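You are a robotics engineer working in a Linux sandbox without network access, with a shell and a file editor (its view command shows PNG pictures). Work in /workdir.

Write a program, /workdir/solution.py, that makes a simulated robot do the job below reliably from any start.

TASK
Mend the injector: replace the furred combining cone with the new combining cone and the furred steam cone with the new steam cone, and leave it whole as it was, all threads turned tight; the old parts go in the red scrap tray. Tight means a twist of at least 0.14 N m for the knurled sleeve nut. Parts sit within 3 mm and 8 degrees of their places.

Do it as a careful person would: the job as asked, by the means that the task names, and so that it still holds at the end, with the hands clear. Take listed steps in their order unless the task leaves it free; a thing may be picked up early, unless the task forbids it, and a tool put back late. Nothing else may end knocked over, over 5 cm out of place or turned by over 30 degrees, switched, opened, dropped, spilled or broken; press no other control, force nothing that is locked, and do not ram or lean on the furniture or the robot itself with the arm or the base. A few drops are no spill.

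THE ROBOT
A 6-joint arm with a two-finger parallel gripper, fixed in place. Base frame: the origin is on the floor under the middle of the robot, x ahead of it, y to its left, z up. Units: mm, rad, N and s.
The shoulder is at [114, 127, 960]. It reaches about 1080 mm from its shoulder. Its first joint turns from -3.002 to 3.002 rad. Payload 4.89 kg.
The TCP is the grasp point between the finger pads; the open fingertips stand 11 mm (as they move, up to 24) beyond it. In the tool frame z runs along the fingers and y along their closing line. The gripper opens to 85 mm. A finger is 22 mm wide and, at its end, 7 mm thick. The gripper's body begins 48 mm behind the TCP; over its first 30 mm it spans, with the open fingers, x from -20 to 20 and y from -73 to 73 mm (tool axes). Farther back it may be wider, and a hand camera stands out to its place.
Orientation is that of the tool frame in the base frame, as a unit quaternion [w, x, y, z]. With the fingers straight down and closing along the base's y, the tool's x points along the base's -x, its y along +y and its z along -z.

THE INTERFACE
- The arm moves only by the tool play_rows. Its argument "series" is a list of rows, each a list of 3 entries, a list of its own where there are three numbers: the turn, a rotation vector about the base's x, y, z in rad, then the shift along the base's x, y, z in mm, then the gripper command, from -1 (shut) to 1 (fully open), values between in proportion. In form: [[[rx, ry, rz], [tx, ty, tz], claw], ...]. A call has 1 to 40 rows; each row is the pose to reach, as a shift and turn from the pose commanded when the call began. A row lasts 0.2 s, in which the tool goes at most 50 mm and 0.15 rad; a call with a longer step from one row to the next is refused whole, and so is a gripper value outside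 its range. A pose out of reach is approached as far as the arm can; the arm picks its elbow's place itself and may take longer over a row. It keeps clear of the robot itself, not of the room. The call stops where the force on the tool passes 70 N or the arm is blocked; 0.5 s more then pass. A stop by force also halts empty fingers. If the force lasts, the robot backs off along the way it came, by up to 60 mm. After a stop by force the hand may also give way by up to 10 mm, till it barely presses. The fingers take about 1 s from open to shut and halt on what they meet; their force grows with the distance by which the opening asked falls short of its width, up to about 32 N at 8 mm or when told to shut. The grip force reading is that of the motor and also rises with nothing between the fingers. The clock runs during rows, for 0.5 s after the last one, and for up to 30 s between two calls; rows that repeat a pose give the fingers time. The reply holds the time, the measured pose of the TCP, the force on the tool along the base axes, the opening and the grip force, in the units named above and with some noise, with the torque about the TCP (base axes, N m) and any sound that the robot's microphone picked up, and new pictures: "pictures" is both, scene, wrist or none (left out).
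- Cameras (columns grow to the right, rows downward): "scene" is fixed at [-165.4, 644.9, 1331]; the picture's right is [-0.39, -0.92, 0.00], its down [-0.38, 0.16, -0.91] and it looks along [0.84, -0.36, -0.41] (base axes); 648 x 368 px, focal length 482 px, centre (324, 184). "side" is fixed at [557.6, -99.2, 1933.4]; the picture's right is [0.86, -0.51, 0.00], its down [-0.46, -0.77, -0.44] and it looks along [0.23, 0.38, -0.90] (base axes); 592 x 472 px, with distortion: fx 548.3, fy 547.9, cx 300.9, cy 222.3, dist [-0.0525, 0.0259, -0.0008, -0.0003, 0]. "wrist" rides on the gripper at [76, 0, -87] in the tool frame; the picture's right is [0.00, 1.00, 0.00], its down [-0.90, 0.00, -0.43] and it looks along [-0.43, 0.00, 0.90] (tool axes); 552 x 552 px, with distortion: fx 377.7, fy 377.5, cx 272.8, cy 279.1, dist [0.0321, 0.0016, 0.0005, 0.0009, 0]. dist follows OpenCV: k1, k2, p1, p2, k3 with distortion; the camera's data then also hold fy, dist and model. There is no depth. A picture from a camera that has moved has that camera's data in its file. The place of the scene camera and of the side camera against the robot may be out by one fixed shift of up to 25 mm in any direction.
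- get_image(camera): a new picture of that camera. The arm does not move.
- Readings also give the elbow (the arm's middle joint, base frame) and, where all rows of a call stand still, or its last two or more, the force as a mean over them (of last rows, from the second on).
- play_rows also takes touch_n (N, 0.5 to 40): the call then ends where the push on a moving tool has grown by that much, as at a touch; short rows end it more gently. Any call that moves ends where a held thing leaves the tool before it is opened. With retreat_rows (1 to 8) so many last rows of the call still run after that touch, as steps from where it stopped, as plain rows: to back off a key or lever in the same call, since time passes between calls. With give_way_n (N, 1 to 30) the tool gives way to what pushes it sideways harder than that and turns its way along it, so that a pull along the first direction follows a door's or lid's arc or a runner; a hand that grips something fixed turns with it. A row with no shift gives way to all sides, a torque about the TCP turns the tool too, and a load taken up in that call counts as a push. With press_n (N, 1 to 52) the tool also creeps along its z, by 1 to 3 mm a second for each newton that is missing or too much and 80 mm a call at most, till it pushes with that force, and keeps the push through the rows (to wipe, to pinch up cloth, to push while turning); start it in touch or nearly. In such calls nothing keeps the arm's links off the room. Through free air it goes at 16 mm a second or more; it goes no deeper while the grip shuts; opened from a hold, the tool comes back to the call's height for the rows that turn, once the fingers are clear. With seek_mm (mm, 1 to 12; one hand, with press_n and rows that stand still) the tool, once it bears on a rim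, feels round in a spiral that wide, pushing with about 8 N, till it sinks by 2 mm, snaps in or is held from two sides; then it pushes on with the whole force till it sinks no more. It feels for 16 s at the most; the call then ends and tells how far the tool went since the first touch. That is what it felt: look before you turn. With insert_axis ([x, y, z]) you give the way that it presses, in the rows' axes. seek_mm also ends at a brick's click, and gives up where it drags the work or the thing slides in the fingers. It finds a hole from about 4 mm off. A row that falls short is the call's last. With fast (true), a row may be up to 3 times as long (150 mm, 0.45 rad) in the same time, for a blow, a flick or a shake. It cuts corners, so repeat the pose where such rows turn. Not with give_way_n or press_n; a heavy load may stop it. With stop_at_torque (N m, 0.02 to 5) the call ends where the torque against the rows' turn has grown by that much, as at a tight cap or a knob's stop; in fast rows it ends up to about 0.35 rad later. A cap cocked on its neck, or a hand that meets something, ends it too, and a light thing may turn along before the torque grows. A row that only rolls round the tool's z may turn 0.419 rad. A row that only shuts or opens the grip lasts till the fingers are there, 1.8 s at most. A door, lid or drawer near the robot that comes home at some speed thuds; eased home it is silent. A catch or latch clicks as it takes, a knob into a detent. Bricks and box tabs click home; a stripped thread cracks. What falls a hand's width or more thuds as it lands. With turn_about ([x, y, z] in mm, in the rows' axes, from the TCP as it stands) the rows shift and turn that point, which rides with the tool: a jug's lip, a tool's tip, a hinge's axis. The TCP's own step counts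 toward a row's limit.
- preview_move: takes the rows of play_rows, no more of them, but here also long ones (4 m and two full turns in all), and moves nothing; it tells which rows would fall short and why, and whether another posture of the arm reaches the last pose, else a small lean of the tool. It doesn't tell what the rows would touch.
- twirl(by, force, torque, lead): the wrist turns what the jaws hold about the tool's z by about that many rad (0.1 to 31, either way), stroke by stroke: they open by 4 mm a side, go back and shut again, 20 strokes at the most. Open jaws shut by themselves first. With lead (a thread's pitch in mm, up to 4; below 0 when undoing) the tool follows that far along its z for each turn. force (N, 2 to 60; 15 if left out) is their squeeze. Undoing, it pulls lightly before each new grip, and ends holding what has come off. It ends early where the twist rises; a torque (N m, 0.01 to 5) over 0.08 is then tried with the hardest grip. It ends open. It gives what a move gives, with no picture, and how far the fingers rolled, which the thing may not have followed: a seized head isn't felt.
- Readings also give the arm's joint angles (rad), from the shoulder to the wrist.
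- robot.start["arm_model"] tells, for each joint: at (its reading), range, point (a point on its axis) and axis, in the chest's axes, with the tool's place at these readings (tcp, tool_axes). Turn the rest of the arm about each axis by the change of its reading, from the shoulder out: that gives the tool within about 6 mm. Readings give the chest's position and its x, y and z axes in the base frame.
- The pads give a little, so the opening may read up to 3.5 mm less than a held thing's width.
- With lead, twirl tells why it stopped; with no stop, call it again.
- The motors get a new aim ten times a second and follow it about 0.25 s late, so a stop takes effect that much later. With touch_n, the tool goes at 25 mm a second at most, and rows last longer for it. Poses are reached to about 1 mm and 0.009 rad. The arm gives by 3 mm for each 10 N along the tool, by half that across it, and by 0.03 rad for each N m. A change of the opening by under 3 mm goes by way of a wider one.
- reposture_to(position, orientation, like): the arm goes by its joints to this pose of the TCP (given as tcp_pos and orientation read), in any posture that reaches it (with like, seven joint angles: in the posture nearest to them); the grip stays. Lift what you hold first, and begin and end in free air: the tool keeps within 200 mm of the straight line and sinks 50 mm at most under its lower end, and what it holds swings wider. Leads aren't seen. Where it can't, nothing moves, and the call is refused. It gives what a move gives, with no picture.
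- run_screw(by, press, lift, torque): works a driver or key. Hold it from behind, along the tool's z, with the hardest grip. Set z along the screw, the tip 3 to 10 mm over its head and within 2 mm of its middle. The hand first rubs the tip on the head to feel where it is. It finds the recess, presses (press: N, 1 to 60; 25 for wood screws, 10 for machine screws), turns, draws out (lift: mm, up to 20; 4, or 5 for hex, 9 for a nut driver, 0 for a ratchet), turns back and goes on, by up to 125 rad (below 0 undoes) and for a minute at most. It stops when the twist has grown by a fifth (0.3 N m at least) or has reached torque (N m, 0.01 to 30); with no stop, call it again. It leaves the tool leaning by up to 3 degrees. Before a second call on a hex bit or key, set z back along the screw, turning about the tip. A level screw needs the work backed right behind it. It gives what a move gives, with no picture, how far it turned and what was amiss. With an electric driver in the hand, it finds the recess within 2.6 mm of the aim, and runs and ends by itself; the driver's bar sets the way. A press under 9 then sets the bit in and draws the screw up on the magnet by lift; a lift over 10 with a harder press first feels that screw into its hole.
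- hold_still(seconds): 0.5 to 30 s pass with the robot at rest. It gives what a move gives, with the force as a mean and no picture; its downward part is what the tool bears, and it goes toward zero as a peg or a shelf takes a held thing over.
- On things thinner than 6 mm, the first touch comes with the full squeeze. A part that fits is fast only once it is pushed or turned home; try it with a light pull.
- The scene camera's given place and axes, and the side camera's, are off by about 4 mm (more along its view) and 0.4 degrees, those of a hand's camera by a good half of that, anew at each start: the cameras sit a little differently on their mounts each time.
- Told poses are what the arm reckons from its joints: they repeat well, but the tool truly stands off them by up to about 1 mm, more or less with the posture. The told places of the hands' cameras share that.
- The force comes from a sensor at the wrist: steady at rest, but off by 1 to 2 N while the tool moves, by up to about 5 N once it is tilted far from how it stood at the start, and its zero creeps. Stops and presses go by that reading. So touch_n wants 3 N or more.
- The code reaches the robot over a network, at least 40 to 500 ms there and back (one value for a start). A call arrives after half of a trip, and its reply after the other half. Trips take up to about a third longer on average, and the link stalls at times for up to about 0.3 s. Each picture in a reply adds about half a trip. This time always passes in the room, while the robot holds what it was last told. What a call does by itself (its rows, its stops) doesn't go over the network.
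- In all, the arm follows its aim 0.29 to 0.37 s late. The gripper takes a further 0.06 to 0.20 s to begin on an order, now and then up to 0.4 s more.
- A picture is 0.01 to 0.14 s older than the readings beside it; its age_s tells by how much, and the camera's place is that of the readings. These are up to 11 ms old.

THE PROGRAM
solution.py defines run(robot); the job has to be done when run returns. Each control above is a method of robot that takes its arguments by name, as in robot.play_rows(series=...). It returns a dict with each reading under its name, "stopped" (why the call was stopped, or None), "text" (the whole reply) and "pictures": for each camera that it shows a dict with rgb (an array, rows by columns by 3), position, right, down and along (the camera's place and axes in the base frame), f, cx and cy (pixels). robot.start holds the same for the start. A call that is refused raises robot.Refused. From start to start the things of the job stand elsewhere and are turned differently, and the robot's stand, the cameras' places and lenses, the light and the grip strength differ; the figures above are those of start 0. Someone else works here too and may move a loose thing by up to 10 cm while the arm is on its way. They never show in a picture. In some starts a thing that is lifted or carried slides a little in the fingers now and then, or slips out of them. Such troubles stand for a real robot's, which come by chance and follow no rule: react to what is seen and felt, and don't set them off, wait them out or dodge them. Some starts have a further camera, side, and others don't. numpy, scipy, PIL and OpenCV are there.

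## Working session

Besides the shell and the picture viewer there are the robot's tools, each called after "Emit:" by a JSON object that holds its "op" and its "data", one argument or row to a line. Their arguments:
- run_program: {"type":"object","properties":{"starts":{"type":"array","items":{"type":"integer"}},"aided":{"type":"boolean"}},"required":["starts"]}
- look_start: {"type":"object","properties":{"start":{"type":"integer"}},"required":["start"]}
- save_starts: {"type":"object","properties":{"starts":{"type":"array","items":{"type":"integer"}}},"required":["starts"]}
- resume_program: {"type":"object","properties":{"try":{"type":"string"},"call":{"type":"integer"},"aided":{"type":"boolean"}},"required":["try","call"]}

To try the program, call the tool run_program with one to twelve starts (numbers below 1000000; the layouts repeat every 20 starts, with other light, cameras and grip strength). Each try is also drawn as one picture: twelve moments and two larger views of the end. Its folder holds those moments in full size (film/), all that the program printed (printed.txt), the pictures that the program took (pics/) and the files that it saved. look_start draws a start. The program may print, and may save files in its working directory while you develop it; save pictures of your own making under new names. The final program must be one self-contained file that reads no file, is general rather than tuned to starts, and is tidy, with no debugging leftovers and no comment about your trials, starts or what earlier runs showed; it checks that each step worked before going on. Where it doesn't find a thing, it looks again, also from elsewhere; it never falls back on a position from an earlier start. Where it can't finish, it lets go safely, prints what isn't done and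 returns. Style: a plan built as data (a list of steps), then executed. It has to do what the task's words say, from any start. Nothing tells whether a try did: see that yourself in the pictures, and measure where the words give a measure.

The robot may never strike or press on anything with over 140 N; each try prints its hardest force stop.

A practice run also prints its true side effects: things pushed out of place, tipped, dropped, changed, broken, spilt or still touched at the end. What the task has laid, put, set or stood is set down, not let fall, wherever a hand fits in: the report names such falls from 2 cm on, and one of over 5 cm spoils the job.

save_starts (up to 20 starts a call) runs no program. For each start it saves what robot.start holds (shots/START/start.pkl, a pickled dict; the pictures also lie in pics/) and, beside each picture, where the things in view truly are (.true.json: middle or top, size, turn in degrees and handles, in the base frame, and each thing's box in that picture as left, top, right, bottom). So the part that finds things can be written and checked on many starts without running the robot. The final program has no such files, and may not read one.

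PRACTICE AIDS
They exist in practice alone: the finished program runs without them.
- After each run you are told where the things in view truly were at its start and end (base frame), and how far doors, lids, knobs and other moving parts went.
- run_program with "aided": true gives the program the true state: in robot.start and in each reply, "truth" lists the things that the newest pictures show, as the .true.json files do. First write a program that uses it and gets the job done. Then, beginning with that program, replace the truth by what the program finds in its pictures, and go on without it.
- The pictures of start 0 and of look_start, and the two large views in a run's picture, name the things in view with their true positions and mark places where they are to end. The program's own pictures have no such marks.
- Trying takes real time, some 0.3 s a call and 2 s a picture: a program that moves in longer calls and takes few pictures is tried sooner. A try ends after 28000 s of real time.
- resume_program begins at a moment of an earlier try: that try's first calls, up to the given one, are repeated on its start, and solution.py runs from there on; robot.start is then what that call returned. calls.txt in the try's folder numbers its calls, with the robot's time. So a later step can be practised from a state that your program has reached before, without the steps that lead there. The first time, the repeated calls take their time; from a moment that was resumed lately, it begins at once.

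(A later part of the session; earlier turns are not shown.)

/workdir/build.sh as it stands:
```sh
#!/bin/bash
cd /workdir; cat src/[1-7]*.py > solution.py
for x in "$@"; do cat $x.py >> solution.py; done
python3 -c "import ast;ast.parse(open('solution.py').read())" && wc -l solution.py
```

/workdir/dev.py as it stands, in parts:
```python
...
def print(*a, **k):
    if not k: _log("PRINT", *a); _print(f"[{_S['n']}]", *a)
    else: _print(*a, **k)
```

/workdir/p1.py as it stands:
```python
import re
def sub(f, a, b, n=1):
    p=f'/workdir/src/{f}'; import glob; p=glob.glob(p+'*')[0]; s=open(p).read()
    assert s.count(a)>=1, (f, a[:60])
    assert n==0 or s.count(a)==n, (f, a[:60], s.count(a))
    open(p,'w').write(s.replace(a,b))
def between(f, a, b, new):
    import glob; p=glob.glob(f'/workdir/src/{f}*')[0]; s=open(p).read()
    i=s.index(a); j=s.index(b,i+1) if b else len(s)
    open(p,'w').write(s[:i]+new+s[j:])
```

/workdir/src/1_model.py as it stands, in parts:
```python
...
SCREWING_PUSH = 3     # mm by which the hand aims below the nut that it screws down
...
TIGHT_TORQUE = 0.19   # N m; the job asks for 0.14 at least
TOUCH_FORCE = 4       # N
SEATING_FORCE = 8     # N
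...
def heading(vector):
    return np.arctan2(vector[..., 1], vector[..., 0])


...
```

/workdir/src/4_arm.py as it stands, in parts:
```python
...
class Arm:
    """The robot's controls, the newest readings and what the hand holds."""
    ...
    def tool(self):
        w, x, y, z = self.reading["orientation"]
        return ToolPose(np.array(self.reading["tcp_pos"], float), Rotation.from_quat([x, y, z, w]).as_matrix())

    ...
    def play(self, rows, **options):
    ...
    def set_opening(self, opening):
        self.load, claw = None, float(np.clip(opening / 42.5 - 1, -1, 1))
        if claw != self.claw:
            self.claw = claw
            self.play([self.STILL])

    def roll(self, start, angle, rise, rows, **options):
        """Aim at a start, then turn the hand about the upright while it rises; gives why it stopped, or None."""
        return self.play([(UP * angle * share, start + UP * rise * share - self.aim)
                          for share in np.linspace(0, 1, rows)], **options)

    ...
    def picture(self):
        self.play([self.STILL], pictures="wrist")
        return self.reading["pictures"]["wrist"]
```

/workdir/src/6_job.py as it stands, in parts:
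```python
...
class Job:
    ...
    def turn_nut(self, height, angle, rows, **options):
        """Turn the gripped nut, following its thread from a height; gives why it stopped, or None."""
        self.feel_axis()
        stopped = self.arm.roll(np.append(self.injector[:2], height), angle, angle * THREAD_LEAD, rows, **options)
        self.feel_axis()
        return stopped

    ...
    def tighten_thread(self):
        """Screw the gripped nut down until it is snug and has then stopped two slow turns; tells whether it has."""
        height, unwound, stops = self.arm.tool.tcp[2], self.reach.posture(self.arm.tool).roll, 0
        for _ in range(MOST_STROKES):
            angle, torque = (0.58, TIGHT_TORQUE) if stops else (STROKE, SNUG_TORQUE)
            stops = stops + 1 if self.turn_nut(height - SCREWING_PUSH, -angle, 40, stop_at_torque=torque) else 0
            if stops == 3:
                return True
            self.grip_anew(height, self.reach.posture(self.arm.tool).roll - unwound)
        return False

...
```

Emit:
{"op": "run_program", "data": {
  "starts": [20,21,22,23,24,27,28,29],
  "aided": true
}}

```text
start 20: the program ran to its end; ended at 624 s after 261 calls; force stops 0; side effects: none; picture: runs/018_start20/film.png
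truly, at the start (base frame, mm): injector body middle [649.0, 509.0, 899.0], turned -5.0 degrees; new combining cone middle [688.0, 314.0, 874.0], turned 82.0 degrees; new steam cone middle [748.0, 408.0, 881.0], turned -176.0 degrees; knurled sleeve nut middle [649.0, 509.0, 951.0], turned -5.0 degrees; red scrap tray top [528.0, 674.0, 864.0], turned 166.0 degrees
truly, at the end (base frame, mm): injector body middle [649.0, 509.0, 899.0], turned -5.0 degrees; new combining cone middle [648.0, 508.0, 938.0], turned 97.0 degrees; new steam cone middle [648.0, 508.0, 956.0], turned 159.0 degrees; knurled sleeve nut middle [649.0, 509.0, 951.0], turned 141.0 degrees; furred combining cone middle [503.0, 682.0, 878.0], turned -5.0 degrees; furred steam cone middle [557.0, 667.0, 875.0], turned -71.0 degrees; red scrap tray top [528.0, 674.0, 864.0], turned 166.0 degrees; cone board middle [778.0, 350.0, 873.0], turned -50.0 degrees; red scrap tray middle [528.0, 674.0, 874.0], turned -14.0 degrees
truly, parts that move: whistle valve lever turns from 0 (shut) to 12 (open) degrees: -0 at the start, -0 to -0 on the way, -0 at the end; cross slide handwheel turns from 0 (shut) to 360 (open) degrees: 0 at the start, 0 to 0 on the way, 0 at the end; large carriage handwheel turns from 0 (shut) to 360 (open) degrees: -0 at the start, -0 to -0 on the way, -0 at the end; feed lever turns from 0 (shut) to 50 (open) degrees: 0 at the start, 0 to 0 on the way, 0 at the end; tool post lever turns from 0 (shut) to 90 (open) degrees: 0 at the start, 0 to 0 on the way, 0 at the end; top slide slides from -8 (shut) to 30 (open) mm: -0 at the start, -0 to -0 on the way, -0 at the end; small top slide handwheel turns from 0 (shut) to 360 (open) degrees: -0 at the start, -0 to -0 on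 the way, -0 at the end; tailstock clamp lever turns from 0 (shut) to 60 (open) degrees: 0 at the start, 0 to 0 on the way, 0 at the end
[257] PROBE held 0.17
[261] The injector is mended.

start 21: the program ran to its end; ended at 666 s after 291 calls; force stops 0; side effects: none; picture: runs/018_start21/film.png
truly, at the start (base frame, mm): injector body middle [675.0, 556.0, 899.0], turned -41.0 degrees; new combining cone middle [581.0, 506.0, 874.0], turned -52.0 degrees; new steam cone middle [712.0, 614.0, 871.0], turned 24.0 degrees; knurled sleeve nut middle [675.0, 556.0, 951.0], turned -41.0 degrees; red scrap tray top [558.0, 716.0, 864.0], turned 126.0 degrees
truly, at the end (base frame, mm): injector body middle [674.0, 556.0, 899.0], turned -41.0 degrees; new combining cone middle [674.0, 557.0, 938.0], turned -49.0 degrees; new steam cone middle [675.0, 557.0, 956.0], turned 24.0 degrees; knurled sleeve nut middle [674.0, 556.0, 951.0], turned -69.0 degrees; furred combining cone middle [529.0, 730.0, 878.0], turned -34.0 degrees; furred steam cone middle [575.0, 692.0, 875.0], turned 20.0 degrees; red scrap tray top [558.0, 716.0, 864.0], turned 126.0 degrees; red scrap tray middle [558.0, 716.0, 874.0], turned -54.0 degrees; cone board middle [825.0, 438.0, 873.0], turned -74.0 degrees
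truly, parts that move: whistle valve lever turns from 0 (shut) to 12 (open) degrees: -0 at the start, -0 to -0 on the way, -0 at the end; cross slide handwheel turns from 0 (shut) to 360 (open) degrees: 0 at the start, 0 to 0 on the way, 0 at the end; large carriage handwheel turns from 0 (shut) to 360 (open) degrees: -0 at the start, -0 to -0 on the way, -0 at the end; feed lever turns from 0 (shut) to 50 (open) degrees: 0 at the start, 0 to 0 on the way, 0 at the end; tool post lever turns from 0 (shut) to 90 (open) degrees: 0 at the start, 0 to 0 on the way, 0 at the end; top slide slides from -8 (shut) to 30 (open) mm: -0 at the start, -0 to -0 on the way, -0 at the end; direction switch turns from -45 (shut) to 45 (open) degrees: 45 at the start, 45 to 45 on the way, 45 at the end; red stop button slides from 0 (shut) to 5 (open) mm: -0 at the start, -0 to -0 on the way, -0 at the end
[122] put the furred combining cone in the scrap tray: the furred combining cone slipped out of the fingers
[287] PROBE held 0.17
[291] The injector is mended.

start 22: the program ran to its end; ended at 723 s after 310 calls; force stops 0; side effects: none; picture: runs/018_start22/film.png
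truly, at the start (base frame, mm): injector body middle [658.0, 585.0, 899.0], turned -82.0 degrees; new combining cone middle [747.0, 308.0, 874.0], turned -2.0 degrees; new steam cone middle [774.0, 389.0, 871.0], turned 95.0 degrees; knurled sleeve nut middle [658.0, 585.0, 951.0], turned -82.0 degrees; red scrap tray top [489.0, 690.0, 864.0], turned 130.0 degrees
truly, at the end (base frame, mm): injector body middle [658.0, 585.0, 899.0], turned -82.0 degrees; new combining cone middle [658.0, 585.0, 938.0], turned 13.0 degrees; new steam cone middle [658.0, 586.0, 956.0], turned 143.0 degrees; knurled sleeve nut middle [658.0, 585.0, 951.0], turned -176.0 degrees; furred combining cone middle [472.0, 712.0, 878.0], turned -22.0 degrees; furred steam cone middle [509.0, 669.0, 875.0], turned -7.0 degrees; red scrap tray top [489.0, 690.0, 864.0], turned 130.0 degrees; cone board middle [697.0, 389.0, 873.0], turned -43.0 degrees; red scrap tray middle [489.0, 690.0, 874.0], turned -50.0 degrees
truly, parts that move: whistle valve lever turns from 0 (shut) to 12 (open) degrees: -0 at the start, -0 to -0 on the way, -0 at the end; cross slide handwheel turns from 0 (shut) to 360 (open) degrees: 0 at the start, 0 to 0 on the way, 0 at the end; tool post lever turns from 0 (shut) to 90 (open) degrees: 0 at the start, 0 to 0 on the way, 0 at the end; large carriage handwheel turns from 0 (shut) to 360 (open) degrees: -0 at the start, -0 to -0 on the way, -0 at the end; feed lever turns from 0 (shut) to 50 (open) degrees: 0 at the start, 0 to 0 on the way, 0 at the end; top slide slides from -8 (shut) to 30 (open) mm: -0 at the start, -0 to -0 on the way, -0 at the end; small top slide handwheel turns from 0 (shut) to 360 (open) degrees: -0 at the start, -0 to -0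 on the way, -0 at the end; cross slide slides from -20 (shut) to 12 (open) mm: 0 at the start, 0 to 0 on the way, 0 at the end
[201] screw the sleeve nut on tight: the sleeve nut slipped out of the fingers
[306] PROBE held 0.17
[310] The injector is mended.

start 23: the program ran to its end; ended at 621 s after 264 calls; force stops 0; side effects: none; picture: runs/018_start23/film.png
truly, at the start (base frame, mm): injector body middle [600.0, 666.0, 899.0], turned -36.0 degrees; new combining cone middle [613.0, 417.0, 884.0], turned -161.0 degrees; new steam cone middle [477.0, 455.0, 871.0], turned -18.0 degrees; knurled sleeve nut middle [600.0, 666.0, 951.0], turned -36.0 degrees; red scrap tray top [479.0, 599.0, 864.0], turned 142.0 degrees; red scrap tray middle [479.0, 599.0, 874.0], turned -38.0 degrees; cone board middle [691.0, 399.0, 873.0], turned -40.0 degrees
truly, at the end (base frame, mm): injector body middle [600.0, 666.0, 899.0], turned -36.0 degrees; new combining cone middle [600.0, 666.0, 938.0], turned -146.0 degrees; new steam cone middle [600.0, 666.0, 956.0], turned -22.0 degrees; knurled sleeve nut middle [600.0, 666.0, 951.0], turned 146.0 degrees; furred combining cone middle [458.0, 616.0, 878.0], turned -49.0 degrees; furred steam cone middle [504.0, 581.0, 875.0], turned -95.0 degrees; red scrap tray top [479.0, 599.0, 864.0], turned 142.0 degrees; red scrap tray middle [479.0, 599.0, 874.0], turned -38.0 degrees; cone board middle [691.0, 399.0, 873.0], turned -40.0 degrees; cross slide handwheel middle [764.0, 695.0, 998.0], turned to 0.0 degrees (shut 0.0, open 360.0); union nut middle [431.0, 827.0, 888.0], turned -33.0 degrees; whistle valve lever middle [418.0, 836.0, 893.0], turned to -0.0 degrees (shut 0.0,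 open 12.0); whistle valve middle [432.0, 827.0, 875.0], turned -33.0 degrees
truly, parts that move: whistle valve lever turns from 0 (shut) to 12 (open) degrees: -0 at the start, -0 to -0 on the way, -0 at the end; direction switch turns from -45 (shut) to 45 (open) degrees: 45 at the start, 45 to 45 on the way, 45 at the end; cross slide handwheel turns from 0 (shut) to 360 (open) degrees: 0 at the start, 0 to 0 on the way, 0 at the end; tool post lever turns from 0 (shut) to 90 (open) degrees: 0 at the start, 0 to 0 on the way, 0 at the end; speed dial turns from -120 (shut) to 120 (open) degrees: 40 at the start, 40 to 40 on the way, 40 at the end; large carriage handwheel turns from 0 (shut) to 360 (open) degrees: -0 at the start, -0 to -0 on the way, -0 at the end; top slide slides from -8 (shut) to 30 (open) mm: -0 at the start, -0 to -0 on the way, -0 at the end; feed lever turns from 0 (shut) to 50 (open) degrees: 0 at the start, 0 to 0 on the way, 0 at the end
[260] PROBE held 0.195
[264] The injector is mended.

start 24: the program ran to its end; ended at 796 s after 292 calls; force stops 0; side effects: none; picture: runs/018_start24/film.png
truly, at the start (base frame, mm): injector body middle [652.0, 513.0, 899.0], turned -36.0 degrees; new combining cone middle [773.0, 369.0, 884.0], turned 12.0 degrees; new steam cone middle [841.0, 329.0, 866.0], turned -145.0 degrees; knurled sleeve nut middle [652.0, 513.0, 951.0], turned -36.0 degrees; red scrap tray top [537.0, 644.0, 864.0], turned 126.0 degrees
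truly, at the end (base frame, mm): injector body middle [652.0, 513.0, 899.0], turned -36.0 degrees; new combining cone middle [652.0, 514.0, 938.0], turned 27.0 degrees; knurled sleeve nut middle [652.0, 513.0, 951.0], turned 162.0 degrees; furred combining cone middle [521.0, 669.0, 878.0], turned 24.0 degrees; furred steam cone middle [555.0, 623.0, 875.0], turned 24.0 degrees; red scrap tray top [537.0, 644.0, 864.0], turned 126.0 degrees; cone board middle [737.0, 367.0, 873.0], turned -42.0 degrees; red scrap tray middle [537.0, 644.0, 874.0], turned -54.0 degrees
truly, parts that move: whistle valve lever turns from 0 (shut) to 12 (open) degrees: -0 at the start, -0 to -0 on the way, -0 at the end; cross slide handwheel turns from 0 (shut) to 360 (open) degrees: 0 at the start, 0 to 0 on the way, 0 at the end; large carriage handwheel turns from 0 (shut) to 360 (open) degrees: -0 at the start, -0 to -0 on the way, -0 at the end; feed lever turns from 0 (shut) to 50 (open) degrees: 0 at the start, 0 to 0 on the way, 0 at the end; tool post lever turns from 0 (shut) to 90 (open) degrees: 0 at the start, 0 to 0 on the way, 0 at the end; top slide slides from -8 (shut) to 30 (open) mm: -0 at the start, -0 to -0 on the way, -0 at the end; small top slide handwheel turns from 0 (shut) to 360 (open) degrees: -0 at the start, -0 to -0 on the way, -0 at the end; cross slide slides from -20 (shut) to 12 (open) mm: 0 at the start, 0 to 0 on the way, 0 at the end
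[288] PROBE held 0.145
[292] The injector is mended.

start 27: the program ran to its end; ended at 647 s after 260 calls; force stops 0; side effects: none; picture: runs/018_start27/film.png
truly, at the start (base frame, mm): injector body middle [634.0, 563.0, 899.0], turned -37.0 degrees; new combining cone middle [841.0, 420.0, 874.0], turned 57.0 degrees; new steam cone middle [680.0, 646.0, 871.0], turned 176.0 degrees; knurled sleeve nut middle [634.0, 563.0, 951.0], turned -37.0 degrees; red scrap tray top [499.0, 736.0, 864.0], turned 147.0 degrees
truly, at the end (base frame, mm): injector body middle [634.0, 563.0, 899.0], turned -37.0 degrees; new combining cone middle [634.0, 563.0, 938.0], turned 88.0 degrees; new steam cone middle [634.0, 563.0, 956.0], turned 177.0 degrees; knurled sleeve nut middle [634.0, 563.0, 951.0], turned -128.0 degrees; furred combining cone middle [476.0, 753.0, 878.0], turned -51.0 degrees; furred steam cone middle [524.0, 722.0, 875.0], turned -96.0 degrees; red scrap tray top [499.0, 736.0, 864.0], turned 147.0 degrees; cone board middle [751.0, 432.0, 873.0], turned -29.0 degrees; red scrap tray middle [499.0, 736.0, 874.0], turned -33.0 degrees
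truly, parts that move: whistle valve lever turns from 0 (shut) to 12 (open) degrees: -0 at the start, -0 to -0 on the way, -0 at the end; cross slide handwheel turns from 0 (shut) to 360 (open) degrees: 0 at the start, 0 to 0 on the way, 0 at the end; large carriage handwheel turns from 0 (shut) to 360 (open) degrees: -0 at the start, -0 to -0 on the way, -0 at the end; feed lever turns from 0 (shut) to 50 (open) degrees: 0 at the start, 0 to 0 on the way, 0 at the end; tool post lever turns from 0 (shut) to 90 (open) degrees: 0 at the start, 0 to 0 on the way, 0 at the end; top slide slides from -8 (shut) to 30 (open) mm: -0 at the start, -0 to -0 on the way, -0 at the end; small top slide handwheel turns from 0 (shut) to 360 (open) degrees: -0 at the start, -0 to -0 on the way, -0 at the end; cross slide slides from -20 (shut) to 12 (open) mm: 0 at the start, 0 to 0 on the way, 0 at the end
[256] PROBE held 0.145
[260] The injector is mended.

start 28: the program ran to its end; ended at 754 s after 334 calls; force stops 0; side effects: none; picture: runs/018_start28/film.png
truly, at the start (base frame, mm): injector body middle [527.0, 626.0, 899.0], turned -44.0 degrees; new combining cone middle [679.0, 426.0, 884.0], turned 3.0 degrees; new steam cone middle [452.0, 563.0, 871.0], turned 79.0 degrees; knurled sleeve nut middle [527.0, 626.0, 951.0], turned -44.0 degrees; red scrap tray top [400.0, 754.0, 864.0], turned 148.0 degrees
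truly, at the end (base frame, mm): injector body middle [527.0, 626.0, 899.0], turned -44.0 degrees; new combining cone middle [527.0, 626.0, 938.0], turned 37.0 degrees; new steam cone middle [527.0, 626.0, 956.0], turned 78.0 degrees; knurled sleeve nut middle [527.0, 626.0, 951.0], turned -159.0 degrees; furred combining cone middle [376.0, 766.0, 878.0], turned -91.0 degrees; furred steam cone middle [424.0, 740.0, 870.0], turned 122.0 degrees; red scrap tray top [400.0, 754.0, 864.0], turned 148.0 degrees; cone board middle [649.0, 455.0, 873.0], turned -37.0 degrees; red scrap tray middle [400.0, 754.0, 874.0], turned -32.0 degrees
truly, parts that move: whistle valve lever turns from 0 (shut) to 12 (open) degrees: -0 at the start, -0 to -0 on the way, -0 at the end; cross slide handwheel turns from 0 (shut) to 360 (open) degrees: 0 at the start, 0 to 0 on the way, 0 at the end; large carriage handwheel turns from 0 (shut) to 360 (open) degrees: -0 at the start, -0 to -0 on the way, -0 at the end; feed lever turns from 0 (shut) to 50 (open) degrees: 0 at the start, 0 to 0 on the way, 0 at the end; tool post lever turns from 0 (shut) to 90 (open) degrees: 0 at the start, 0 to 0 on the way, 0 at the end; top slide slides from -8 (shut) to 30 (open) mm: -0 at the start, -0 to -0 on the way, -0 at the end; small top slide handwheel turns from 0 (shut) to 360 (open) degrees: -0 at the start, -0 to -0 on the way, -0 at the end; tailstock clamp lever turns from 0 (shut) to 60 (open) degrees: 0 at the start, 0 to 0 on the way, 0 at the end
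[101] put the furred steam cone in the scrap tray: the furred steam cone slipped out of the fingers
[224] screw the sleeve nut on tight: the sleeve nut was not found
[330] PROBE held 0.17
[334] The injector is mended.

start 29: the program ran to its end; ended at 602 s after 256 calls; force stops 0; side effects: none; picture: runs/018_start29/film.png
truly, at the start (base frame, mm): injector body middle [664.0, 612.0, 899.0], turned -82.0 degrees; new combining cone middle [763.0, 333.0, 884.0], turned 110.0 degrees; new steam cone middle [729.0, 381.0, 881.0], turned -46.0 degrees; knurled sleeve nut middle [664.0, 612.0, 951.0], turned -82.0 degrees; red scrap tray top [490.0, 530.0, 864.0], turned 135.0 degrees; red scrap tray middle [490.0, 530.0, 874.0], turned -45.0 degrees
truly, at the end (base frame, mm): injector body middle [664.0, 612.0, 899.0], turned -82.0 degrees; new combining cone middle [664.0, 612.0, 938.0], turned 124.0 degrees; new steam cone middle [664.0, 612.0, 956.0], turned -12.0 degrees; knurled sleeve nut middle [664.0, 612.0, 951.0], turned 25.0 degrees; furred combining cone middle [473.0, 555.0, 878.0], turned -108.0 degrees; furred steam cone middle [510.0, 511.0, 875.0], turned -127.0 degrees; red scrap tray top [490.0, 530.0, 864.0], turned 135.0 degrees; red scrap tray middle [490.0, 530.0, 874.0], turned -45.0 degrees; cross slide handwheel middle [835.0, 625.0, 998.0], turned to 0.0 degrees (shut 0.0, open 360.0); union nut middle [502.0, 757.0, 888.0], turned -33.0 degrees; whistle valve lever middle [488.0, 765.0, 893.0], turned to -0.0 degrees (shut 0.0, open 12.0); whistle valve middle [502.0, 756.0, 875.0], turned -33.0 degrees; cone board middle [760.0, 315.0, 873.0], turned -63.0 degrees
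truly, parts that move: whistle valve lever turns from 0 (shut) to 12 (open) degrees: -0 at the start, -0 to -0 on the way, -0 at the end; direction switch turns from -45 (shut) to 45 (open) degrees: 45 at the start, 45 to 45 on the way, 45 at the end; red isolator switch turns from 0 (shut) to 90 (open) degrees: 90 at the start, 90 to 90 on the way, 90 at the end; red stop button slides from 0 (shut) to 5 (open) mm: -0 at the start, -0 to -0 on the way, -0 at the end; cross slide handwheel turns from 0 (shut) to 360 (open) degrees: 0 at the start, 0 to 0 on the way, 0 at the end; tool post lever turns from 0 (shut) to 90 (open) degrees: 0 at the start, 0 to 0 on the way, 0 at the end; speed dial turns from -120 (shut) to 120 (open) degrees: 40 at the start, 40 to 40 on the way, 40 at the end; green start button slides from 0 (shut) to 5 (open) mm: -0 at the start, -0 to -0 on the way, -0 at the end
[252] PROBE held 0.145
[256] The injector is mended.
```

```bash
cd /workdir; for s in 24 27 23; do echo "--- $s"; awk '/##### screw/{f=1} f' runs/018_start$s/log.txt | grep -E "stop_at_torque|#####|feel_top" | sed -E 's/\|\|.*//; s/play40 //; s/stopped in //; s/ +/ /g' | cut -c1-200; done
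```

```text
--- 24
##### screw the sleeve nut on tight
241 t633 {'stop_at_torque': 0.08} <[651.8 514.1 967.5] yaw-87 tilt0> roll2.05 w27.6 F[0.0, 3.9, 7.3] T0.03 
245 t651 {'stop_at_torque': 0.08} <[651.9 512.7 966.2] yaw-87 tilt0> roll2.06 w27.3 F[-1.0, 0.2, 6.6] T0.0 
249 t667 {'stop_at_torque': 0.08} <[651.7 513.2 966.3] yaw-87 tilt0> roll2.06 w27.9 F[-0.2, 0.0, 6.0] T0.03 
253 t685 {'stop_at_torque': 0.08} <[651.8 513. 966. ] yaw-87 tilt0> roll2.06 w27.3 F[-0.9, -0.3, 5.9] T0.03 
257 t702 {'stop_at_torque': 0.08} <[652.1 513. 966.3] yaw-87 tilt0> roll2.05 w27.6 F[-0.8, 0.2, 6.1] T0.03 
261 t716 {'stop_at_torque': 0.08} <[651.6 513. 966.5] yaw1 tilt0> roll0.53 w27.9 F[-0.4, 0.5, 0.4] T-0.11 STOP row 29: the torque grew by the amount asked; the commanded 
265 t728 {'stop_at_torque': 0.19} <[651.9 513. 967.8] yaw-206 tilt0> roll-2.14 w27.3 F[-0.5, 0.6, 0.1] T-0.19 STOP row 17: the torque grew by the amount asked; the commanded 
269 t734 {'stop_at_torque': 0.19} <[651.9 513. 968. ] yaw-196 tilt0> roll-2.33 w27.9 F[-0.6, 0.0, 1.2] T-0.22 STOP row 5: the torque grew by the amount asked; the commanded p 
 . feel_top (, 122, None) -> 972.165 
##### probe
280 t765 {'stop_at_torque': 0.12} <[652.3 513.3 966.4] yaw15 tilt0> roll0.28 w27.9 F[-0.6, 0.4, 1.1] T0.08 STOP row 4: the torque grew by the amount asked; the commanded p 
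284 t771 {'stop_at_torque': 0.145} <[652.3 513.3 966.5] yaw15 tilt0> roll0.28 w27.9 F[0.1, 0.3, 0.8] T0.1 STOP row 4: the torque grew by the amount asked; the commanded p 
288 t786 {'stop_at_torque': 0.17} <[652.2 513.5 966.6] yaw40 tilt1> roll-0.16 w27.9 F[-0.7, -0.4, 6.0] T-0.03 
##### take the hand clear
--- 27
##### screw the sleeve nut on tight
209 t483 {'stop_at_torque': 0.08} <[634.1 563. 968. ] yaw-117 tilt1> roll2.65 w28.1 F[1.9, -0.5, 7.8] T0.06 
213 t499 {'stop_at_torque': 0.08} <[634.2 563.3 966.2] yaw-117 tilt1> roll2.65 w27.3 F[2.7, 2.4, 6.6] T0.05 
217 t520 {'stop_at_torque': 0.08} <[633.9 562.9 965.7] yaw-117 tilt0> roll2.66 w27.5 F[2.8, 0.5, 4.8] T0.05 
221 t536 {'stop_at_torque': 0.08} <[633.9 562.7 965.7] yaw-117 tilt0> roll2.65 w27.5 F[-0.1, -0.5, 5.7] T0.04 
225 t558 {'stop_at_torque': 0.08} <[634.1 563. 965.2] yaw-117 tilt0> roll2.66 w27.3 F[3.5, 1.4, 5.3] T0.06 
229 t574 {'stop_at_torque': 0.08} <[634. 563.3 966. ] yaw-22 tilt0> roll1.00 w28.1 F[0.6, -0.5, 0.6] T-0.04 STOP row 27: the torque grew by the amount asked; the commanded 
233 t586 {'stop_at_torque': 0.19} <[634.2 563. 968.6] yaw-237 tilt0> roll-1.53 w27.5 F[0.3, -0.2, 0.7] T-0.08 STOP row 18: the torque grew by the amount asked; the commanded 
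237 t592 {'stop_at_torque': 0.19} <[633.9 563.2 968.5] yaw-230 tilt0> roll-1.66 w27.3 F[0.6, 0.7, 0.7] T-0.09 STOP row 9: the torque grew by the amount asked; the commanded p 
 . feel_top (, 122, None) -> 972.865 
##### probe
248 t619 {'stop_at_torque': 0.12} <[633.8 563. 967.2] yaw15 tilt0> roll0.35 w27.5 F[0.4, 0.5, 0.8] T0.04 STOP row 4: the torque grew by the amount asked; the commanded p 
252 t624 {'stop_at_torque': 0.145} <[633.7 563. 967.2] yaw15 tilt0> roll0.35 w27.3 F[0.3, -0.2, 0.7] T0.03 STOP row 4: the torque grew by the amount asked; the commanded p 
256 t638 {'stop_at_torque': 0.17} <[633.8 562.9 967.2] yaw40 tilt1> roll-0.09 w27.3 F[-0.9, -1.3, 5.2] T-0.01 
##### take the hand clear
--- 23
##### screw the sleeve nut on tight
205 t448 {'stop_at_torque': 0.08} <[599.9 666. 966.4] yaw-87 tilt0> roll2.24 w27.2 F[-1.0, -1.8, 8.1] T0.02 
209 t465 {'stop_at_torque': 0.08} <[600. 665.8 964. ] yaw-88 tilt0> roll2.27 w27.9 F[1.0, -3.7, 5.3] T0.04 
213 t481 {'stop_at_torque': 0.08} <[600. 665.4 964. ] yaw-87 tilt0> roll2.25 w27.6 F[0.3, -4.1, 5.1] T0.01 
217 t497 {'stop_at_torque': 0.08} <[600.1 665.7 964. ] yaw-88 tilt0> roll2.26 w27.2 F[2.2, -0.8, 5.7] T0.02 
221 t512 {'stop_at_torque': 0.08} <[600.1 665.7 964. ] yaw-87 tilt0> roll2.25 w27.9 F[3.0, 0.0, 5.4] T0.0 
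225 t525 {'stop_at_torque': 0.08} <[600.3 665.8 964.2] yaw-2 tilt0> roll0.76 w27.6 F[0.4, -0.5, 0.3] T-0.14 STOP row 29: the torque grew by the amount asked; the commanded 
229 t539 {'stop_at_torque': 0.19} <[600. 665.9 966.1] yaw-214 tilt0> roll-1.81 w27.2 F[0.7, 0.2, 0.6] T-0.1 STOP row 25: the torque grew by the amount asked; the commanded 
233 t544 {'stop_at_torque': 0.19} <[599.9 665.9 967.3] yaw-195 tilt0> roll-2.14 w27.9 F[0.2, 0.3, 0.5] T-0.19 STOP row 4: the torque grew by the amount asked; the commanded p 
 . feel_top (, 122, None) -> 971.565 
##### probe
244 t573 {'stop_at_torque': 0.12} <[599.9 665.8 966.4] yaw15 tilt0> roll0.46 w27.6 F[1.0, -0.4, 1.1] T0.14 STOP row 4: the torque grew by the amount asked; the commanded p 
248 t579 {'stop_at_torque': 0.145} <[599.8 665.8 966.4] yaw16 tilt0> roll0.46 w27.6 F[0.6, 0.4, 0.6] T0.21 STOP row 4: the torque grew by the amount asked; the commanded p 
252 t588 {'stop_at_torque': 0.17} <[600.1 665.9 965.9] yaw24 tilt0> roll0.32 w27.2 F[0.2, 0.1, 0.9] T0.06 STOP row 17: the torque grew by the amount asked; the commanded 
256 t597 {'stop_at_torque': 0.195} <[600.8 666.3 965.3] yaw24 tilt1> roll0.31 w27.2 F[0.0, -0.2, 0.4] T0.03 STOP row 17: the torque grew by the amount asked; the commanded 
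260 t612 {'stop_at_torque': 0.22} <[600.7 666.4 965.6] yaw40 tilt1> roll0.03 w26.8 F[0.0, -1.0, 3.5] T-0.06 
##### take the hand clear
```

```bash
cd /workdir && awk '/##### fit the new steam/{f=1} /##### screw/{f=0} f' runs/018_start24/log.txt | grep -E "grasp|room|placement|feel_top|STOP|==|press" | sed -E 's/\|\|.*//; s/ +/ /g' | cut -c1-190; grep -o "\[new steam [^]]*\] t[0-9]*\]" runs/018_start24/log.txt | tail -2
```

```text
== bring_onto_injector (, new steam cone, 0.900, 7)
== sight_injector ()
== inspect (, new steam cone, [840.88 328.78 866.16])
== pick (, new steam cone, ([847.19 319.77 866.16], [-0.57 0.82 0. ]), 0.900)
 . grasp (, shape22, ([847.19 319.77 866.16], [-0.57 0.82 0. ]), 0.900) -> <[835.9 336. 887.9] yaw-55 tilt34> 
 . room [-1.5] Hold([-4. -0. 29.13],124.4deg)
 ! route room -2.0 at 24 of 26
 . placement (, ([688.65 605.53 860.16], [792.65 437.53 860.16], [720.65 581.53 860.16], [824.65 437.53 860.16], [832.65 405.53 860.16], [624.65 429.53 860.16], [592.65 453.53 860.16])) -> <
== set_down (, <[376.5 751.7 887.9] yaw-15 tilt34>)
174 t445 play17 {'touch_n': 4} <[376.5 751.7 887.6] yaw-15 tilt34> roll1.41 w12.0 F[1.7, -0.2, 0.5] T-0.02 STOP stopped in row 15: the force on the tool changed by as much as was ask 
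== inspect (, new steam cone, [384.65 749.53 866.5 ])
== pick (, new steam cone, ([396.25 746.37 866.16], [-0.96 0.26 0. ]), 0.900)
 . grasp (, shape22, ([396.25 746.37 866.16], [-0.96 0.26 0. ]), 0.900) -> <[394.2 746.9 888.3] yaw-15 tilt23> 
 . room [4.02] Hold([-10.57 0. 19.62],67.1deg)
 . placement (, ([688.65 605.53 860.16], [792.65 437.53 860.16], [720.65 581.53 860.16], [824.65 437.53 860.16], [832.65 405.53 860.16], [624.65 429.53 860.16], [592.65 453.53 860.16])) -> <
== set_down (, <[624.6 420.3 888.3] yaw-90 tilt23>)
191 t491 play16 {'touch_n': 4} <[624.9 419.6 888.9] yaw-90 tilt23> roll1.91 w11.7 F[-0.4, -0.9, 1.6] T-0.03 STOP stopped in row 14: the force on the tool changed by as much as was ask 
== inspect (, new steam cone, [624.65 429.53 866.3 ])
== pick (, new steam cone, ([624.54 417.53 866.16], [-0.04 1. 0. ]), 0.900)
 . grasp (, shape22, ([624.54 417.53 866.16], [-0.04 1. 0. ]), 0.900) -> <[624.7 412.9 886.5] yaw-88 tilt46> 
 . room [4.13] Hold([-11.34 -0. 17.51],44.2deg)
208 t540 play17 {'touch_n': 4} <[636.9 527.9 972.4] yaw-45 tilt44> roll1.57 w11.7 F[1.6, -1.3, 0.3] T-0.03 STOP stopped in row 14: the force on the tool changed by as much as was ask 
210 t544 play6 {'press_n': 8} <[636.8 528.1 972.1] yaw-45 tilt45> roll1.57 w11.7 F[1.0, -1.9, 7.0] T-0.07 
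== check_seated (, new steam cone, 8)
215 t558 play38 {'touch_n': 4} <[652.5 513. 991.2] yaw-45 tilt0> roll1.33 w0.0 F[-0.3, -0.2, 1.0] T0.0 STOP stopped in row 20: the force on the tool changed by as much as was ask 
216 t560 play6 {'press_n': 8} <[652.5 513. 991.1] yaw-45 tilt0> roll1.33 w0.0 F[-1.1, -0.4, 8.2] T0.0 
218 t564 play9 {'touch_n': 4} <[652.4 513.2 991. ] yaw-45 tilt0> roll1.33 w0.0 F[-1.0, 0.2, 1.1] T-0.01 STOP stopped in row 6: the force on the tool changed by as much as was aske 
 . feel_top (, 117, 8) -> 966.765 
[new steam [651.0, 514.0, 956.0] t0]
[new steam [651.0, 514.0, 956.0] t0]
```

```bash
cd /workdir && cat > exp_t.py <<'E'


def run(robot):
    arm = Arm.__new__(Arm); arm.robot, arm.reading, arm.claw, arm.load = robot, robot.start, -1.0, None
    arm.aim = arm.tool.tcp
    def state(tag):
        arm.picture(); tr = {t["name"]: t for t in arm.reading["truth"]}; T = [arm.reading["ft_torque"][2]]
        for _ in range(3):
            arm.play([Arm.STILL]); T.append(arm.reading["ft_torque"][2])
        print(tag, "hand %.1f" % np.degrees(heading(arm.tool.axes[:, 1])), "nut", tr.get("knurled sleeve nut", {}).get("yaw"), "body", tr.get("injector body", {}).get("yaw"), "T %.3f sd %.3f" % (np.mean(T), np.std(T)), "F", arm.reading["ft_force"], arm.reading["grasp_force"])
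    arm.set_opening(37); arm.roll(arm.aim, 1.0, 0, 5); state("open")
    arm.set_opening(0); state("shut")
    for k in range(14):
        arm.roll(arm.aim, -0.045, 0, 4); state("in ")
    arm.set_opening(37); state("open"); arm.set_opening(0); state("shut")
    for k in range(10):
        arm.roll(arm.aim, 0.025, 0, 4); state("out")
E
./build.sh exp_t
```

```text
1490 solution.py
```

Emit:
{"op": "resume_program", "data": {
  "try": "018_start27",
  "call": 229,
  "aided": true
}}

```text
start 27: the program ran to its end; ended at 729 s after 141 calls; force stops 0; side effects: ij nut is still touched; picture: runs/019_start27/film.png
truly, at the start (base frame, mm): injector body middle [634.0, 563.0, 899.0], turned -37.0 degrees; new combining cone middle [841.0, 420.0, 874.0], turned 57.0 degrees; new steam cone middle [680.0, 646.0, 871.0], turned 176.0 degrees; knurled sleeve nut middle [634.0, 563.0, 951.0], turned -37.0 degrees; red scrap tray top [499.0, 736.0, 864.0], turned 147.0 degrees
truly, at the end (base frame, mm): injector body middle [634.0, 563.0, 899.0], turned -37.0 degrees; new combining cone middle [634.0, 563.0, 938.0], turned 88.0 degrees; new steam cone middle [634.0, 563.0, 956.0], turned 177.0 degrees; knurled sleeve nut middle [634.0, 563.0, 951.0], turned -153.0 degrees; furred combining cone middle [476.0, 753.0, 878.0], turned -51.0 degrees; furred steam cone middle [524.0, 722.0, 875.0], turned -96.0 degrees; red scrap tray top [499.0, 736.0, 864.0], turned 147.0 degrees; cone board middle [751.0, 432.0, 873.0], turned -29.0 degrees; red scrap tray middle [499.0, 736.0, 874.0], turned -33.0 degrees; cross slide handwheel middle [835.0, 766.0, 998.0], turned to 0.0 degrees (shut 0.0, open 360.0); large carriage handwheel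 middle [848.0, 802.0, 918.0], turned to -0.0 degrees (shut 0.0, open 360.0); feed lever middle [913.0, 741.0, 930.0], turned to 0.0 degrees (shut 0.0, open 50.0); union nut middle [502.0, 898.0, 888.0], turned -33.0 degrees; whistle valve middle [502.0, 898.0, 875.0], turned -33.0 degrees; tool post lever middle [882.0, 847.0, 1101.0], turned to 0.0 degrees (shut 0.0, open 90.0); top slide middle [912.0, 851.0, 1038.0], slid to -0.0 (shut -8.0, open 30.0)
truly, parts that move: cross slide handwheel turns from 0 (shut) to 360 (open) degrees: 0 at the start, 0 to 0 on the way, 0 at the end; large carriage handwheel turns from 0 (shut) to 360 (open) degrees: -0 at the start, -0 to -0 on the way, -0 at the end; feed lever turns from 0 (shut) to 50 (open) degrees: 0 at the start, 0 to 0 on the way, 0 at the end; tool post lever turns from 0 (shut) to 90 (open) degrees: 0 at the start, 0 to 0 on the way, 0 at the end; top slide slides from -8 (shut) to 30 (open) mm: -0 at the start, -0 to -0 on the way, -0 at the end; small top slide handwheel turns from 0 (shut) to 360 (open) degrees: -0 at the start, -0 to -0 on the way, -0 at the end; cross slide slides from -20 (shut) to 12 (open) mm: 0 at the start, 0 to 0 on the way, 0 at the end; tailstock clamp lever turns from 0 (shut) to 60 (open) degrees: 0 at the start, 0 to 0 on the way, 0 at the end
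open hand 125.7 nut -142.0 body -37.0 T 0.025 sd 0.005 F [0.5, -0.1, -0.1] 0.1
shut hand 125.7 nut -142.0 body -37.0 T 0.005 sd 0.011 F [0.3, -0.3, 0.1] 40.8
in  hand 123.0 nut -145.0 body -37.0 T 0.105 sd 0.011 F [0.0, -0.4, -0.7] 41.1
in  hand 120.6 nut -147.0 body -37.0 T 0.140 sd 0.007 F [0.3, -0.1, 0.0] 41.0
in  hand 118.2 nut -150.0 body -37.0 T 0.173 sd 0.004 F [0.1, 0.3, -0.5] 40.3
in  hand 115.5 nut -152.0 body -37.0 T 0.185 sd 0.009 F [-0.4, -0.1, -0.3] 41.7
in  hand 113.1 nut -155.0 body -37.0 T 0.205 sd 0.011 F [0.4, -0.3, -0.2] 40.5
in  hand 110.7 nut -157.0 body -37.0 T 0.195 sd 0.021 F [0.6, -0.2, -0.2] 40.9
in  hand 107.8 nut -157.0 body -37.0 T 0.160 sd 0.012 F [0.3, 0.0, 0.1] 41.2
in  hand 105.3 nut -157.0 body -37.0 T 0.120 sd 0.014 F [-0.2, 0.0, -0.3] 40.8
in  hand 102.4 nut -157.0 body -37.0 T 0.007 sd 0.015 F [0.5, -0.3, -0.2] 41.4
in  hand 100.1 nut -157.0 body -37.0 T 0.115 sd 0.023 F [0.1, -0.1, -0.4] 41.0
in  hand 97.3 nut -159.0 body -37.0 T 0.212 sd 0.028 F [0.1, 0.1, 0.1] 41.5
in  hand 94.9 nut -162.0 body -37.0 T 0.242 sd 0.022 F [0.6, 0.4, -0.3] 40.5
in  hand 92.3 nut -164.0 body -37.0 T 0.158 sd 0.043 F [0.5, -0.5, -0.1] 40.7
in  hand 90.1 nut -165.0 body -37.0 T 0.258 sd 0.004 F [0.6, -0.1, -0.5] 40.9
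open hand 89.7 nut -165.0 body -37.0 T 0.018 sd 0.004 F [0.4, 0.0, -0.3] 0.0
shut hand 89.7 nut -165.0 body -37.0 T 0.023 sd 0.004 F [0.4, 0.2, -0.1] 40.8
out hand 90.7 nut -164.0 body -37.0 T -0.195 sd 0.027 F [0.8, 0.3, -0.5] 40.7
out hand 91.9 nut -163.0 body -37.0 T -0.150 sd 0.029 F [0.8, 0.3, -0.1] 40.6
out hand 93.3 nut -162.0 body -37.0 T -0.168 sd 0.025 F [0.4, -0.1, -0.4] 41.0
out hand 94.9 nut -161.0 body -37.0 T -0.165 sd 0.022 F [0.7, -0.4, -0.6] 40.7
out hand 96.2 nut -159.0 body -37.0 T -0.165 sd 0.030 F [0.5, -0.1, -0.3] 41.1
out hand 97.6 nut -158.0 body -37.0 T -0.188 sd 0.015 F [0.5, 0.0, -0.2] 40.9
out hand 99.3 nut -157.0 body -37.0 T -0.158 sd 0.018 F [0.6, -0.2, -0.4] 40.9
out hand 100.7 nut -155.0 body -37.0 T -0.150 sd 0.021 F [0.6, 0.0, -0.3] 40.5
out hand 102.1 nut -154.0 body -37.0 T -0.155 sd 0.005 F [0.2, 0.3, 0.1] 40.6
out hand 103.6 nut -153.0 body -37.0 T -0.173 sd 0.004 F [0.3, 0.6, 0.2] 40.3
```

```bash
cd /workdir && python3 - <<'E'
from p1 import *
sub('6','''            if stops == 3:
                return True''','''            if stops == 3:
                self.turn_nut(height - SCREWING_PUSH, -LAST_NIP, 8)
                return True''')
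sub('1','''TOUCH_FORCE = 4 ''','''LAST_NIP = 0.1        # a further turn that makes up for the hand's springing back at a stop
TOUCH_FORCE = 4 ''')
E
./build.sh dev probe fault2
```

```text
1596 solution.py
```

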